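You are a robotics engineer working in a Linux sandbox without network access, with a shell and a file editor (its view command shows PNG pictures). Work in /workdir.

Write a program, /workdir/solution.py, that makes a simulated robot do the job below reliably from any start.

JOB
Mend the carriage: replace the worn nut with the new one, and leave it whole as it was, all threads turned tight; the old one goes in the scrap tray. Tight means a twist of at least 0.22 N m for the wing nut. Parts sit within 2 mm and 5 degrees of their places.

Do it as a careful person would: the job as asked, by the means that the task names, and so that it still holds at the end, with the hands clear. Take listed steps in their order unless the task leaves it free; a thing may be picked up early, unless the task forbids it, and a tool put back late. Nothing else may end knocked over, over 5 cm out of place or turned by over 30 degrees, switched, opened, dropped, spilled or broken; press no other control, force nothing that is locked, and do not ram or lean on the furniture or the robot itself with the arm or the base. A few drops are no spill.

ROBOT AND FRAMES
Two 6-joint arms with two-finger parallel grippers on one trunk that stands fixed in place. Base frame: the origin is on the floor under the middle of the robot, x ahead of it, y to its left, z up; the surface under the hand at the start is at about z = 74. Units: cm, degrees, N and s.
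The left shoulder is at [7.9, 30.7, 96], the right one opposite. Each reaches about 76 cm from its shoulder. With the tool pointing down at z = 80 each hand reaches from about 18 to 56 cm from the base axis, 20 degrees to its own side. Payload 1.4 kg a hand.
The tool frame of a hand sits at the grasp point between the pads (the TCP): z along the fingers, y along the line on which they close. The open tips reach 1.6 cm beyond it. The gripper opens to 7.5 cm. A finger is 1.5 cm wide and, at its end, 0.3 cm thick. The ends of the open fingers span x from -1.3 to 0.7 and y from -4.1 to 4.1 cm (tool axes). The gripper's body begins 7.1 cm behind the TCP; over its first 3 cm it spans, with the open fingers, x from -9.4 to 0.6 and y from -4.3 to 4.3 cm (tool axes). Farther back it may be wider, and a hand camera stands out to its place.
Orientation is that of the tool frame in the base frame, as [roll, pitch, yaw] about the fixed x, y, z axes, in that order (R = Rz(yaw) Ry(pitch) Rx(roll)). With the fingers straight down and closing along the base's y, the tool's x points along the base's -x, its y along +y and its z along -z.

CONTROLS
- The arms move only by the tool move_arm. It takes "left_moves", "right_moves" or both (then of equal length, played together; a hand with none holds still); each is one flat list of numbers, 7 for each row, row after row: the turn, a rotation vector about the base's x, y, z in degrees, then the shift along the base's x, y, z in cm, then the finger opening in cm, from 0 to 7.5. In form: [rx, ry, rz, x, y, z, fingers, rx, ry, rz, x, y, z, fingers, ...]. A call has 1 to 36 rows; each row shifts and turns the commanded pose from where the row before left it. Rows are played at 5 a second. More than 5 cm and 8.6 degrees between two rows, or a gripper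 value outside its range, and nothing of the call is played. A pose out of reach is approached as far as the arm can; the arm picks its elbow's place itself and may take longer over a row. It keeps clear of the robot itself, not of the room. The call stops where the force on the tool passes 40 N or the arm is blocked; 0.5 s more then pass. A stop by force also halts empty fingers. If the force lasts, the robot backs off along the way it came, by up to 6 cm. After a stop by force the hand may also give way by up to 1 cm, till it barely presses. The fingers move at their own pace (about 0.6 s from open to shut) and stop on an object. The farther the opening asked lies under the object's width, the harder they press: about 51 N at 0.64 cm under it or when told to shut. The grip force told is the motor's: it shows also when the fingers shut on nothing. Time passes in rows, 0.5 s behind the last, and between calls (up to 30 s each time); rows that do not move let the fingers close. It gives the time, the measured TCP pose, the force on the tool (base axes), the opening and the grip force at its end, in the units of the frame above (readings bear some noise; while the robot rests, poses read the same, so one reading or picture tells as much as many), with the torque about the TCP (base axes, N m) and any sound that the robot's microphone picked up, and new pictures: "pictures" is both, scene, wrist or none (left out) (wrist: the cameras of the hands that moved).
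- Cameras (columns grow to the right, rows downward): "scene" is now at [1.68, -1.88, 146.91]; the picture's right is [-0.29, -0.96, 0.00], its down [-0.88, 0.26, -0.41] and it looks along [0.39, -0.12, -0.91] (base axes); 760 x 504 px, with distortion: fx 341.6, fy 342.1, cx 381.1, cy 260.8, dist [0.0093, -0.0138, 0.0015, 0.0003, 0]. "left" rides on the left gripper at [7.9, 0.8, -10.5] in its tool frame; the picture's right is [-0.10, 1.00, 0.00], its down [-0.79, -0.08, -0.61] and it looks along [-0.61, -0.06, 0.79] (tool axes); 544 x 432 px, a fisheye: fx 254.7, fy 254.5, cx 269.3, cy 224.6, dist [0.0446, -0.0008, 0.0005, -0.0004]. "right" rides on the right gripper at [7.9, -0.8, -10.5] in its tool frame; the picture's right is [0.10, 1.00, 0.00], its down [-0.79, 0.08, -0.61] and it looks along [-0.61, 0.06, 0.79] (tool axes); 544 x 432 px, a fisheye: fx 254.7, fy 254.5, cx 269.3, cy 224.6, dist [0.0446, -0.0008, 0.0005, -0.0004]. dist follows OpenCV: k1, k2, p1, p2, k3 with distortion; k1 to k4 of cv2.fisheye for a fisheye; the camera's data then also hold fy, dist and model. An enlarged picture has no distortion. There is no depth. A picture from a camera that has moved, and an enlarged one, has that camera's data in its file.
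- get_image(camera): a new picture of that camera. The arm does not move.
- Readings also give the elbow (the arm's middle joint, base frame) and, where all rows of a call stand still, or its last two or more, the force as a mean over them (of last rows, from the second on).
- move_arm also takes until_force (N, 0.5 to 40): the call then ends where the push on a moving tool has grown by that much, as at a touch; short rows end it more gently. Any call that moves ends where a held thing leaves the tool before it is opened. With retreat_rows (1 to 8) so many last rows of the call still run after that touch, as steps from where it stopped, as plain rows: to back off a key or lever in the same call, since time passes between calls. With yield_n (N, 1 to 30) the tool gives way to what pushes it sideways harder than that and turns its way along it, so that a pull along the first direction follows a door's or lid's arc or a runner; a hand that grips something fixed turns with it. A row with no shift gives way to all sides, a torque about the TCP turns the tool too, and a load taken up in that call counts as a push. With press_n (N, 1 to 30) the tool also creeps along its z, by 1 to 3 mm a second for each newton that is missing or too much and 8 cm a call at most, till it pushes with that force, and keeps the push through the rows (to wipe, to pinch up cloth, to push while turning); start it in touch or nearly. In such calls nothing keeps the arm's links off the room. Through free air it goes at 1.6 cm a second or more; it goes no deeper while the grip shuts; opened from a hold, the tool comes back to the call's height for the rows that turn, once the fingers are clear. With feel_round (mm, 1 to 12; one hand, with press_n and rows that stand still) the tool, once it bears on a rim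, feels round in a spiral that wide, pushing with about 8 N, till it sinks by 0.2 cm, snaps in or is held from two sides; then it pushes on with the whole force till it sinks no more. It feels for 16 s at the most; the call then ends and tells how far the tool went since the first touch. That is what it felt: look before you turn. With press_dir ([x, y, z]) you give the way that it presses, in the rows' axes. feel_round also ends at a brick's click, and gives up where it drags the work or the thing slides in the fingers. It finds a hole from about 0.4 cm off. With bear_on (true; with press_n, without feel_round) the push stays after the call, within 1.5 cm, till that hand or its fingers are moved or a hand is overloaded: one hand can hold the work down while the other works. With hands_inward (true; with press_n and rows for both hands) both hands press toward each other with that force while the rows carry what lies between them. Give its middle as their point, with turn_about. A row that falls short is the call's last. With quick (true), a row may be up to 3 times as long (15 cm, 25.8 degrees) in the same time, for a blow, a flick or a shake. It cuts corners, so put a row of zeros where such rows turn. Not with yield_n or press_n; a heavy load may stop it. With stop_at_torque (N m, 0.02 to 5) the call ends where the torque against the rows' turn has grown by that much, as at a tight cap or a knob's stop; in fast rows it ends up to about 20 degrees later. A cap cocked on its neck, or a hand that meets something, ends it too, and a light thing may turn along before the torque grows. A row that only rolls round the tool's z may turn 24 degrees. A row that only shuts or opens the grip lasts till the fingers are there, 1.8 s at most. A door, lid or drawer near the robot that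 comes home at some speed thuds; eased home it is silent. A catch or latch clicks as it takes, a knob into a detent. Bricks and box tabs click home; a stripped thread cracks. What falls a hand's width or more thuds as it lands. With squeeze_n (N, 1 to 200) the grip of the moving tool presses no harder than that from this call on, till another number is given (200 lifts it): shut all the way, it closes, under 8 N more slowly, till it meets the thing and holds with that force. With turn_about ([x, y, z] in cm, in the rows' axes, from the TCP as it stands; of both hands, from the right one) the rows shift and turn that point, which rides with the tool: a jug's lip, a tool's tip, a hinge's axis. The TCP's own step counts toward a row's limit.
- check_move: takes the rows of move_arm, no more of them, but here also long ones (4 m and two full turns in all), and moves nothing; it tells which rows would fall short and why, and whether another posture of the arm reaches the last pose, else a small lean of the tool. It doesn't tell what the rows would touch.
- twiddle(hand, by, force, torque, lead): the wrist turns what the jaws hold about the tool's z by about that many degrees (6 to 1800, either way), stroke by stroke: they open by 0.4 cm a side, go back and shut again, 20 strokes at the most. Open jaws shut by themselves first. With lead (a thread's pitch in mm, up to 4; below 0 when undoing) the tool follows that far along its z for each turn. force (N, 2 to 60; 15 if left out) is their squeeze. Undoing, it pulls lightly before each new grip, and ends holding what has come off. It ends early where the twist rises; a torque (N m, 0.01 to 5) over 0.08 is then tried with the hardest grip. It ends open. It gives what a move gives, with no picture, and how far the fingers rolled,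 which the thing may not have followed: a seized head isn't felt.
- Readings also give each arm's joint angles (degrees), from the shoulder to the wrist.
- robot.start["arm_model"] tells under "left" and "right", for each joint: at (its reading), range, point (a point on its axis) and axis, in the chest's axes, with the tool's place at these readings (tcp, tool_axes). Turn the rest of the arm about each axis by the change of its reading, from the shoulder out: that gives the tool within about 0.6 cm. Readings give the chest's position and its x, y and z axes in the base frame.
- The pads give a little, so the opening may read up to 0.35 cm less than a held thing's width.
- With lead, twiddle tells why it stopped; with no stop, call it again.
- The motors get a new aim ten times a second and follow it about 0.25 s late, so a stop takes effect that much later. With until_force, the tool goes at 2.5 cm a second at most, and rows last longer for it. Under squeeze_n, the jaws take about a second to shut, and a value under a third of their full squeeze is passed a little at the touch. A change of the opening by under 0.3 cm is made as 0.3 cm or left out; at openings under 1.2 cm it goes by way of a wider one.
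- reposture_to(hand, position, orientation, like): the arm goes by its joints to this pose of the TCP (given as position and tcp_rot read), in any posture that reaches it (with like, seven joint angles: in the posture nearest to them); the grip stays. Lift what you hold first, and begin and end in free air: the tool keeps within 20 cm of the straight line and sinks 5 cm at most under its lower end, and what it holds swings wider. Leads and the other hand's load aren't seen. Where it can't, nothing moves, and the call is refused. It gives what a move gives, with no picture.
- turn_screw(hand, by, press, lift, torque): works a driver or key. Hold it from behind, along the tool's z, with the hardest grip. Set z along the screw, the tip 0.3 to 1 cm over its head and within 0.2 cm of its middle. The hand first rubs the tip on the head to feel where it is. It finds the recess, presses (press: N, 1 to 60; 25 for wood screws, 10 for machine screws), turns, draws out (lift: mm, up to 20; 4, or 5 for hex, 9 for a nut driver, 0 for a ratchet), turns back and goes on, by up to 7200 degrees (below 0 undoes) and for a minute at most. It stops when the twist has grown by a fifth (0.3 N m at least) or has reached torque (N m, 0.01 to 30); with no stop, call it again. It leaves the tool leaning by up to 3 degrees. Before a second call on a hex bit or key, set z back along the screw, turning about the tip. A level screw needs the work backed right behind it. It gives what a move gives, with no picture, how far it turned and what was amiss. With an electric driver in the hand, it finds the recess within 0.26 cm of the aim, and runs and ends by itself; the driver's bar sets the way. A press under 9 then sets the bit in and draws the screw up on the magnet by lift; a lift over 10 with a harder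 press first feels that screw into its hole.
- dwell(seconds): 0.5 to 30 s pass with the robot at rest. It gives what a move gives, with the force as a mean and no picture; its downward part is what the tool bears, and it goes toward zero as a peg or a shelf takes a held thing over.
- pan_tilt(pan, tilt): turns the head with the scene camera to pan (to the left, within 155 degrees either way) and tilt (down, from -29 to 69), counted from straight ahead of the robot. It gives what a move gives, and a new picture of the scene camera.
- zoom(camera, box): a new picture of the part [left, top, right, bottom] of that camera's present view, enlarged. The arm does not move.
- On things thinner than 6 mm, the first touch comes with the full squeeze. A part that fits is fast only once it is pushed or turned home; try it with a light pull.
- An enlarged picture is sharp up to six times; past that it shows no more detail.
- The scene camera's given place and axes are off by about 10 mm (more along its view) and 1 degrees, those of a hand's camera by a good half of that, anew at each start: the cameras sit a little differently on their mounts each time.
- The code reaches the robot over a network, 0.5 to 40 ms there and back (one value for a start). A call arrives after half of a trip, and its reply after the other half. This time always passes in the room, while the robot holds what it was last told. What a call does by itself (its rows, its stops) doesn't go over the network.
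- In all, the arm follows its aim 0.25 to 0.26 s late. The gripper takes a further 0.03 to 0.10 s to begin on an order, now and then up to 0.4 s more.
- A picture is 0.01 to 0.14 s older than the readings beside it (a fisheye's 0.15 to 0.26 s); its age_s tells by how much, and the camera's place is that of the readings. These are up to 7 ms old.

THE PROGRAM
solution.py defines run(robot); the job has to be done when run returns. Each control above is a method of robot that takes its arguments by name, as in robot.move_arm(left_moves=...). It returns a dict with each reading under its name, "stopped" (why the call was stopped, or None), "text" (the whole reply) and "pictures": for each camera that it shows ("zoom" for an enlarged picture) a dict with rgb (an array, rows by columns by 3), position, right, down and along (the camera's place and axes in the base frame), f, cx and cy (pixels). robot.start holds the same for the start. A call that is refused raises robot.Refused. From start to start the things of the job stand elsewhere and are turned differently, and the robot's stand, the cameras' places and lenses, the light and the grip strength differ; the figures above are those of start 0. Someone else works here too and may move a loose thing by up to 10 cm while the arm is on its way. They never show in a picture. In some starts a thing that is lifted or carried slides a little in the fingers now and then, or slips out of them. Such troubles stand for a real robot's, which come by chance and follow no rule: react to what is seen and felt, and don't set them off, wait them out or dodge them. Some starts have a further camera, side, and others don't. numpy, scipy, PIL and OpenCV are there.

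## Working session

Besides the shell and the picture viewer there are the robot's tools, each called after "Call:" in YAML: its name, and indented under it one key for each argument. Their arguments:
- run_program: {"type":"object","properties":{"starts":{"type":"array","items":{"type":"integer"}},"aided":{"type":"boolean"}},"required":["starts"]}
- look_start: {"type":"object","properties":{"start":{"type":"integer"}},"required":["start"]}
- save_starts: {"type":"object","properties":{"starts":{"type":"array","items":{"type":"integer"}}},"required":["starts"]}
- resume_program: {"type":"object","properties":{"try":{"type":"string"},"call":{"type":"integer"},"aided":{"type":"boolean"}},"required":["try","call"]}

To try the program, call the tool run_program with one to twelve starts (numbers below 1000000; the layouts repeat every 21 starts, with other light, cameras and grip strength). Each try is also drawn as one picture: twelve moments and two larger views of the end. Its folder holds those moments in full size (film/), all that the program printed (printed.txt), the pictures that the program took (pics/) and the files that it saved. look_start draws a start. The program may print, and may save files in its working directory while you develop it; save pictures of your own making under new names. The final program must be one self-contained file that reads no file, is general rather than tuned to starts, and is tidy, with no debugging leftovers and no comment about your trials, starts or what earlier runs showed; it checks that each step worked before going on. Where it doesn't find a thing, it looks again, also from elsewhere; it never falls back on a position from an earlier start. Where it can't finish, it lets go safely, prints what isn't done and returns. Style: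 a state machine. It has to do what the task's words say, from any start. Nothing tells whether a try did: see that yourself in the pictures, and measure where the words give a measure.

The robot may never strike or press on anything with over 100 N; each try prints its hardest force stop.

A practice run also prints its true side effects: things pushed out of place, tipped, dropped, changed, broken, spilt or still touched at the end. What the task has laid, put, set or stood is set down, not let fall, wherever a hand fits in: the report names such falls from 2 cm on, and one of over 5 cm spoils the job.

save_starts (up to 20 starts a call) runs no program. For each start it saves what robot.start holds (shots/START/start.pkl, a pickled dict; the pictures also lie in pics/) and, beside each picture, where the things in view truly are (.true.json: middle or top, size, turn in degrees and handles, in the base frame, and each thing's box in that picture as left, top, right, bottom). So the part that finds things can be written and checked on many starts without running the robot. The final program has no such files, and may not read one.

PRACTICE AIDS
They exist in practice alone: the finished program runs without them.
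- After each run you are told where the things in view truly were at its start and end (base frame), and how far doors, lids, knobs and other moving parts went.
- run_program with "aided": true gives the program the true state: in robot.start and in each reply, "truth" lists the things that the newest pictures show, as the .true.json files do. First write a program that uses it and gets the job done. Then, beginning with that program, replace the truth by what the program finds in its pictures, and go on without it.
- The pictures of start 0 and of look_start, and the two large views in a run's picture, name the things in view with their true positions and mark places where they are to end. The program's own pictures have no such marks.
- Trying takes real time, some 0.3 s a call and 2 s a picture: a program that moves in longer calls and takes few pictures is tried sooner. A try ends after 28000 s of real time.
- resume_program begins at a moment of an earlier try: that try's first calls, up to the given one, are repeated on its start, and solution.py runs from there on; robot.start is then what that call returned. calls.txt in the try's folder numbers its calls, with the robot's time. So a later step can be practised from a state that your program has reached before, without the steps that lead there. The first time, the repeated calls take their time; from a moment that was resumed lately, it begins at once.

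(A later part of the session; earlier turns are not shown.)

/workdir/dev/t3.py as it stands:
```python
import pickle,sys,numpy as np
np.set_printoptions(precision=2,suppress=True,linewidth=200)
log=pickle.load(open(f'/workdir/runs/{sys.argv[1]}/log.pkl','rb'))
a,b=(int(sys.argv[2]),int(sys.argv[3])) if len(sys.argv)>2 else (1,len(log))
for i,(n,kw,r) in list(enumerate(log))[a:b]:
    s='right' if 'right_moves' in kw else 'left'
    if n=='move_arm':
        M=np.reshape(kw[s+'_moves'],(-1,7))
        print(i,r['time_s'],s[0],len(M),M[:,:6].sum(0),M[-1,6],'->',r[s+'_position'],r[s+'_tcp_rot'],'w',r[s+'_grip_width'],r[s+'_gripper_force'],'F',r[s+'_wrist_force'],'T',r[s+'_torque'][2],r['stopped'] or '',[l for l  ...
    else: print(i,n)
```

```bash
cd /workdir/dev; sed -n '90,134p' ../runs/021_start15/detail.txt | cut -c1-220; python3 t3.py 021_start15 318 336 | cut -c1-230
```

```text
  [218] l wing nut 99 0.97 [-0.01 -6.39  5.51] h105.7 t1.3  [([53.5, 0.6, 80.6], -164.0, 0)]
    grip yaw -77 tips w 3.72 h 0.713 lag -1.67 t 276.7
  [223] l carriage 167 0.98 off [-0.02 -0.4   0.11  0.16 -0.12  0.33]
  [224] l wing nut 80 0.94 [-0.48 -6.01  6.3 ] h-162.9 t1.6 held, slid [-0.63 -0.05  0.62 -0.04 -0.02  0.05] [([53.1, 0.9, 81.7], -74.0, 1)]
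  [227] l wing nut 80 0.94 [-0.51 -5.94  7.22] h-161.9 t1.6 held, slid [-0.22 -0.26  0.95  0.02 -0.    0.01] [([53.0, 0.9, 82.5], -74.0, 1)]
  [229] l carriage 72 0.73 off [-0.21  0.03 -0.32 -0.54  0.09 -0.01]
  [230] l carriage 68 0.72 off [-0.12  0.21 -0.29 -0.59  0.07 -0.02]
  [231] l wing nut 81 0.95 [-10.48  -5.63   0.32] h144.3 t1.9 held, slid [ 0.41  0.39 -1.75  0.    0.    0.  ] [([43.5, 1.3, 75.4], -125.0, 0)]
  [235] l wing nut 82 0.96 [-10.48  -5.69   0.25] h145.6 t1.0 held, slid [ 0.02 -0.02 -0.   -0.01  0.   -0.01] [([43.5, 1.2, 75.3], -124.0, 1)]
  [238] l carriage 94 0.78 off [-0.11 -0.22 -0.24 -0.44  0.17  0.01]
  [239] l carriage 80 0.70 off [ 1.82 -2.05 -2.74 -1.2  -0.13  0.05]
  [240] l wing nut 92 0.89 [-10.37  -5.6    0.06] h146.5 t0.5  [([43.5, 1.2, 75.1], -124.0, 0)]
WINDOW left 18 -112.5 67.5
  [242] l carriage 126 0.93 off [ 0.13  0.16 -0.02 -0.26  0.11 -0.24]
  [243] l wing nut 98 0.94 [-0.    6.4   4.79] h-179.8 t0.4  [([53.5, 13.4, 79.9], -90.0, 0)]
  [246] l wing nut 105 0.98 [0.   6.4  4.77] h0.2 t0.6  [([53.5, 13.4, 79.9], -90.0, 0)]
    grip yaw -3 tips w 3.69 h -0.035 lag -1.65 t 300.3
  [252] l carriage 93 0.95 off [ 0.34 -0.7  -0.1  -0.19  0.16 -0.33]
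  [252] l wing nut 103 0.97 [-0.01  6.41  4.81] h70.0 t1.1  [([53.5, 13.4, 79.9], -20.0, 0)]
    grip yaw -113 tips w 3.72 h 0.007 lag -1.61 t 310.3
  [259] l wing nut 98 0.97 [0.01 6.4  4.8 ] h69.5 t0.9  [([53.5, 13.4, 80.0], 159.0, 0)]
    grip yaw -113 tips w 3.69 h 0.003 lag -1.67 t 321.8
  [265] l wing nut 98 0.95 [0.02 6.4  4.87] h68.9 t1.0  [([53.5, 13.4, 80.0], -21.0, 0)]
    grip yaw -114 tips w 3.69 h 0.071 lag -1.76 t 333.2
  [271] l wing nut 101 0.99 [0.02 6.4  4.91] h68.7 t1.1  [([53.5, 13.4, 80.1], 159.0, 0)]
    grip yaw -114 tips w 3.72 h 0.106 lag -1.76 t 345.8
  [278] l wing nut 98 0.96 [0.02 6.4  4.97] h68.5 t1.3  [([53.5, 13.4, 80.2], -22.0, 0)]
    grip yaw -114 tips w 3.72 h 0.172 lag -1.83 t 358.7
  [285] l wing nut 101 0.99 [0.03 6.4  5.02] h69.1 t1.2  [([53.5, 13.4, 80.2], 159.0, 0)]
    grip yaw -114 tips w 3.72 h 0.224 lag -1.75 t 370.6
  [291] l wing nut 100 0.98 [0.03 6.4  5.09] h68.8 t1.2  [([53.5, 13.4, 80.3], -22.0, 0)]
    grip yaw -114 tips w 3.72 h 0.287 lag -1.81 t 383.1
  [298] l wing nut 97 0.94 [0.03 6.39 5.17] h68.7 t1.5  [([53.5, 13.4, 80.3], 158.0, 0)]
    grip yaw -114 tips w 3.72 h 0.373 lag -1.71 t 396.0
  [305] l wing nut 99 0.97 [0.03 6.4  5.22] h68.8 t1.5  [([53.5, 13.4, 80.4], -21.0, 0)]
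    grip yaw -114 tips w 3.72 h 0.416 lag -1.81 t 408.5
  [312] l carriage 107 0.83 off [ 0.21 -0.64 -0.37  0.07 -0.07  0.06]
  [312] l wing nut 95 0.93 [0.03 6.4  5.28] h69.0 t1.5  [([53.5, 13.4, 80.5], 159.0, 0)]
    grip yaw -114 tips w 3.72 h 0.484 lag -1.83 t 421.1
  [319] l wing nut 95 0.95 [0.03 6.4  5.31] h69.6 t1.5  [([53.5, 13.4, 80.5], -20.0, 0)]
    grip yaw -113 tips w 3.72 h 0.515 lag -1.77 t 433.6
  [326] l wing nut 97 0.95 [0.03 6.39 5.41] h69.3 t1.7  [([53.5, 13.4, 80.6], 160.0, 0)]
    grip yaw -113 tips w 3.72 h 0.611 lag -1.81 t 446.3
  [333] l wing nut 21 0.20 [0.   6.4  5.04] h157.5 t0.3  [([47.5, 24.2, 75.1], 153.0, 180)]
take_off_wing_nuts: a wing nut is not seen on its stud
318 430.7 l 14 [   1.75    0.93 -179.65    0.57    0.51    0.01] 5.4 -> [53.43, 13.46, 81.46] [178.3, 17.1, 66.7] w 5.41 0.1 F [5.0, -1.4, -0.2] T 0.05  []
319 zoom
320 431.6 l 1 [-0.03 -0.06 -0.37  0.28 -0.01 -0.07] 5.4 -> [53.64, 13.37, 81.38] [178.3, 17.0, 66.6] w 5.41 0.2 F [-2.1, 0.5, 0.3] T 0.0  []
321 432.3 l 1 [-0.08 -0.03 -0.31  0.14  0.06  0.01] 5.4 -> [53.77, 13.42, 81.45] [178.0, 17.0, 66.0] w 5.41 0.0 F [-1.9, 0.1, -1.1] T -0.01  []
322 433.6 l 1 [0. 0. 0. 0. 0. 0.] 0.0 -> [53.84, 13.41, 81.23] [178.1, 17.0, 65.9] w 3.72 28.9 F [-0.3, -0.7, -0.3] T 0.06  []
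323 439.1 l 24 [ -2.6   -0.56 180.53  -0.94  -0.38   0.02] 0.0 -> [53.17, 13.04, 81.17] [-179.4, 17.4, -112.8] w 3.72 28.1 F [-8.7, 3.0, -0.5] T -0.07  []
324 440.0 l 1 [0. 0. 0. 0. 0. 0.] 5.4 -> [52.93, 13.03, 81.26] [179.9, 17.4, -113.1] w 5.41 0.1 F [-1.9, 0.9, -0.1] T 0.0  []
325 443.3 l 14 [   1.96    0.69 -179.86    0.52    0.35    0.  ] 5.4 -> [53.33, 13.49, 81.47] [178.3, 17.0, 66.5] w 5.41 0.1 F [-4.3, 1.3, 1.0] T 0.0  []
326 zoom
327 444.2 l 1 [ 0.01  0.   -0.38  0.33 -0.04 -0.06] 5.4 -> [53.72, 13.32, 81.37] [178.1, 16.9, 66.0] w 5.41 0.1 F [3.3, -1.5, 0.5] T 0.0  []
328 444.9 l 1 [ 0.02  0.14 -0.11  0.06  0.09  0.05] 5.4 -> [53.73, 13.45, 81.42] [178.4, 16.9, 66.1] w 5.41 0.1 F [-2.4, 0.9, -0.1] T 0.0  []
329 446.3 l 1 [0. 0. 0. 0. 0. 0.] 0.0 -> [53.88, 13.48, 81.28] [178.2, 16.9, 66.0] w 3.72 27.4 F [-1.1, 0.0, 0.9] T -0.02  []
330 451.6 l 24 [ -2.46  -1.02 180.44  -0.91  -0.41   0.07] 0.0 -> [52.92, 13.03, 81.69] [-180.0, 17.7, -113.1] w 3.72 27.8 F [4.7, -1.3, -0.5] T -0.01  []
331 452.5 l 1 [0. 0. 0. 0. 0. 0.] 5.4 -> [52.9, 13.12, 81.66] [179.9, 17.7, -112.7] w 5.43 0.0 F [-1.1, 0.3, 0.1] T 0.0  []
332 455.9 l 14 [   1.89    0.67 -179.95    0.53    0.37    0.07] 5.4 -> [53.32, 13.42, 81.62] [178.5, 16.7, 66.6] w 5.43 0.0 F [-1.7, 0.8, -0.1] T 0.01  []
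333 zoom
334 456.8 l 1 [0. 0. 0. 0. 0. 0.] 5.4 -> [53.32, 13.42, 81.63] [178.5, 16.7, 66.6] w 5.43 0.0 F [-3.3, -0.2, 0.5] T -0.01  []
335 458.3 l 5 [0.  0.  0.  0.  0.  3.5] 5.4 -> [53.21, 13.53, 84.54] [179.1, 16.7, 66.8] w 5.43 0.0 F [6.2, -2.2, -0.7] T 0.01  []
```

```bash
cd /workdir/dev; grep -n "held\|grip yaw" ../runs/021_start1/detail.txt | tail -22 | cut -c1-220; python3 t3.py 021_start1 205 229 | cut -c1-230
```

```text
38:    grip yaw -69 tips w 3.72 h 0.687 lag 0.05 t 170.9
39:  [106] r wing nut 77 0.96 [-0.38 -6.55  6.21] h-130.1 t0.8 held, slid [-0.55  0.25  0.64  0.04 -0.05  0.05] [([48.2, -14.5, 81.3], -41.0, 1)]
40:  [109] r wing nut 76 0.95 [-0.36 -6.54  7.  ] h-129.8 t0.8 held, slid [-0.   -0.09  0.3  -0.02  0.   -0.02] [([48.2, -14.5, 82.1], -41.0, 1)]
41:  [112] r wing nut 76 0.96 [ -0.15 -16.54   1.68] h-166.8 t0.2 held, slid [ 0.23  0.03 -0.9  -0.03 -0.   -0.02] [([48.3, -24.5, 76.7], -77.0, 1)]
42:  [117] r wing nut 79 0.99 [ -0.24 -16.64   0.  ] h-166.5 t0.1 held, slid [ 0.07  0.01 -0.22  0.02  0.    0.01] [([48.3, -24.6, 75.1], -76.0, 1)]
49:    grip yaw 2 tips w 3.7 h -0.037 lag -0.03 t 197.3
51:    grip yaw -54 tips w 3.69 h 0.015 lag 0.17 t 207.9
53:    grip yaw -53 tips w 3.69 h 0.088 lag 0.03 t 220.9
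55:    grip yaw -53 tips w 3.72 h 0.161 lag 0.08 t 232.8
57:    grip yaw -53 tips w 3.7 h 0.264 lag 0.21 t 245.0
59:    grip yaw -53 tips w 3.72 h 0.313 lag 0.21 t 256.2
62:    grip yaw -53 tips w 3.7 h 0.385 lag -0.14 t 268.5
64:    grip yaw -53 tips w 3.72 h 0.402 lag 0.16 t 280.4
66:    grip yaw -53 tips w 3.69 h 0.451 lag -0.02 t 293.4
68:    grip yaw -53 tips w 3.72 h 0.525 lag -0.08 t 306.3
70:    grip yaw -53 tips w 3.7 h 0.584 lag 0.13 t 319.2
72:    grip yaw -54 tips w 3.72 h 0.670 lag 0.08 t 332.5
73:  [204] r wing nut 32 0.40 [-0.08  5.84  5.76] h-115.8 t5.3 held, slid [-0.68 -6.37 -0.09  0.59 -0.1   0.48] [([48.5, -1.6, 80.6], 155.0, 0)]
75:    grip yaw 67 tips w 3.72 h 0.703 lag 0.02 t 342.7
77:  [213] r wing nut 64 0.75 [-0.16  6.74  5.29] h123.0 t8.7 held, slid [-2.4  -7.09 -3.39  0.33 -0.06 -0.23] [([48.5, -1.6, 80.6], -144.0, 0)]
79:    grip yaw -53 tips w 3.72 h 0.727 lag -0.10 t 355.3
80:  [223] r wing nut 27 0.32 [-0.24  5.83  6.37] h-118.9 t8.8 held, slid [ 2.13  8.31 -4.41  0.1  -0.02  0.33] [([48.1, -1.9, 81.4], -24.0, 1)]
205 339.5 r 5 [ 0.   0.   0.   0.   0.  -1.5] 0.0 -> [48.57, -2.17, 81.49] [179.6, 16.7, -115.6] w 3.72 27.5 F [0.8, 2.4, 2.7] T -0.04  []
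206 340.4 r 1 [0. 0. 0. 0. 0. 0.] 5.4 -> [48.37, -2.24, 81.17] [179.7, 16.5, -115.6] w 5.42 0.1 F [-0.5, 0.2, -0.4] T 0.01  []
207 zoom
208 341.4 r 1 [-0.28  0.05  0.58  0.1   0.11  0.15] 5.4 -> [48.52, -2.2, 81.14] [179.7, 16.0, -114.7] w 5.42 0.1 F [-7.2, -3.3, 0.1] T 0.0  []
209 342.7 r 1 [0. 0. 0. 0. 0. 0.] 0.0 -> [48.53, -2.21, 81.22] [179.7, 15.8, -114.8] w 3.72 28.5 F [-0.1, -0.3, 0.4] T 0.05  []
210 345.3 r 9 [ 1.77  1.77 61.31  0.33  0.02  0.1 ] 0.0 -> [48.98, -2.17, 81.28] [178.3, 17.5, -54.1] w 3.72 28.7 F [-4.3, -2.0, 0.0] T -0.02  []
211 347.1 r 5 [0.  0.  0.  0.  0.  1.5] 0.0 -> [49.08, -1.94, 81.53] [178.4, 17.5, -53.7] w 3.72 28.8 F [6.2, 3.7, -4.1] T -0.01  []
212 zoom
213 zoom
214 348.8 r 5 [ 0.   0.   0.   0.   0.  -1.5] 0.0 -> [49.09, -2.09, 81.4] [178.9, 17.5, -53.7] w 3.72 28.6 F [4.0, 1.8, 0.6] T 0.0  []
215 349.7 r 1 [0. 0. 0. 0. 0. 0.] 5.4 -> [48.88, -2.18, 81.19] [178.5, 17.5, -53.8] w 5.43 0.0 F [-0.2, -1.2, 0.3] T 0.0  []
216 353.0 r 14 [  -2.74   -5.59 -180.13   -0.36    0.76    0.52] 5.4 -> [48.48, -1.53, 81.77] [-178.2, 19.2, 127.1] w 5.43 0.1 F [-4.0, -3.4, -0.2] T -0.01  []
217 zoom
218 354.0 r 1 [-0.23  0.45 -0.45 -0.1  -0.03 -0.46] 5.4 -> [48.32, -1.64, 81.18] [-177.7, 19.0, 126.9] w 5.43 0.0 F [1.5, 0.9, -0.2] T -0.02  []
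219 355.3 r 1 [0. 0. 0. 0. 0. 0.] 0.0 -> [48.58, -1.43, 81.38] [-178.1, 19.0, 126.5] w 3.72 27.8 F [0.3, 0.4, 1.4] T -0.02  []
220 359.1 r 16 [  2.85   4.79 119.45  -0.01  -0.89  -0.14] 0.0 -> [48.57, -2.23, 81.25] [180.0, 16.4, -114.3] w 3.72 27.9 F [-2.6, -1.8, 0.2] T -0.04  []
221 360.6 r 5 [0.  0.  0.  0.  0.  1.5] 0.0 -> [48.17, -2.47, 81.96] [179.3, 15.3, -114.5] w 3.72 27.9 F [0.6, 0.9, -1.2] T 0.04  []
222 zoom
223 zoom
224 362.3 r 5 [ 0.   0.   0.   0.   0.  -1.5] 0.0 -> [48.34, -2.31, 81.47] [179.7, 15.9, -114.3] w 3.72 28.6 F [-4.0, -3.0, 3.0] T 0.04  []
225 363.7 r 1 [0. 0. 0. 0. 0. 0.] 5.4 -> [48.36, -2.34, 81.52] [179.7, 15.9, -114.3] w 5.43 0.2 F [0.4, 0.6, 0.0] T 0.01  []
226 zoom
227 364.6 r 1 [0. 0. 0. 0. 0. 0.] 5.4 -> [48.36, -2.34, 81.52] [179.7, 15.9, -114.3] w 5.43 0.0 F [0.3, 0.4, 0.1] T 0.02  []
228 366.1 r 5 [0.  0.  0.  0.  0.  3.5] 5.4 -> [48.28, -2.38, 84.1] [179.4, 15.5, -114.4] w 5.43 0.2 F [0.1, -0.3, 0.6] T 0.01  []
```

```bash
cd /workdir/dev; cat ../runs/021_start*/detail.txt | grep carriage | awk '{print $5}' | sort | uniq -c | tr '\n' ';'; grep carriage ../runs/021_start4/detail.txt | awk '$5<0.8' | head -20;  python3 t4.py 021_start15:229 021_start15:238 021_start15:239 021_start15:312:0 021_start1:204 021_start1:223
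```

```text
      3 ;      2 0.00;      1 0.03;      2 0.11;      1 0.12;      1 0.16;      1 0.23;      1 0.41;      1 0.42;      1 0.46;      1 0.49;      1 0.57;      1 0.58;      1 0.61;      1 0.70;      1 0.71;      2 0.72;      1 0.73;      1 0.76;      3 0.77;      5 0.78;      6 0.79;      1 0.80;      3 0.81;      2 0.82;      4 0.83;      4 0.84;      1 0.85;      3 0.86;      2 0.88;      2 0.89;      2 0.90;      2 0.91;      1 0.92;      2 0.93;      1 0.94;      3 0.95;      3 0.96;      1 0.97;      3 0.98;      1 0.99;     19 1.00;  [28] r carriage 0 0.00 off [-0.    0.    2.21 -0.45  0.06 -0.  ]
  [29] r carriage 25 0.11 off [ -0.1    1.13   8.39 -15.76   9.89   0.32]
  [30] carriage: nothing
  [31] carriage: nothing
  [633] l carriage 54 0.79 off [-0.05  0.97 -0.04 -0.05 -0.08  0.09]
  [671] l carriage 53 0.77 off [-0.19  0.9  -0.1  -0.07 -0.13  0.1 ]
```

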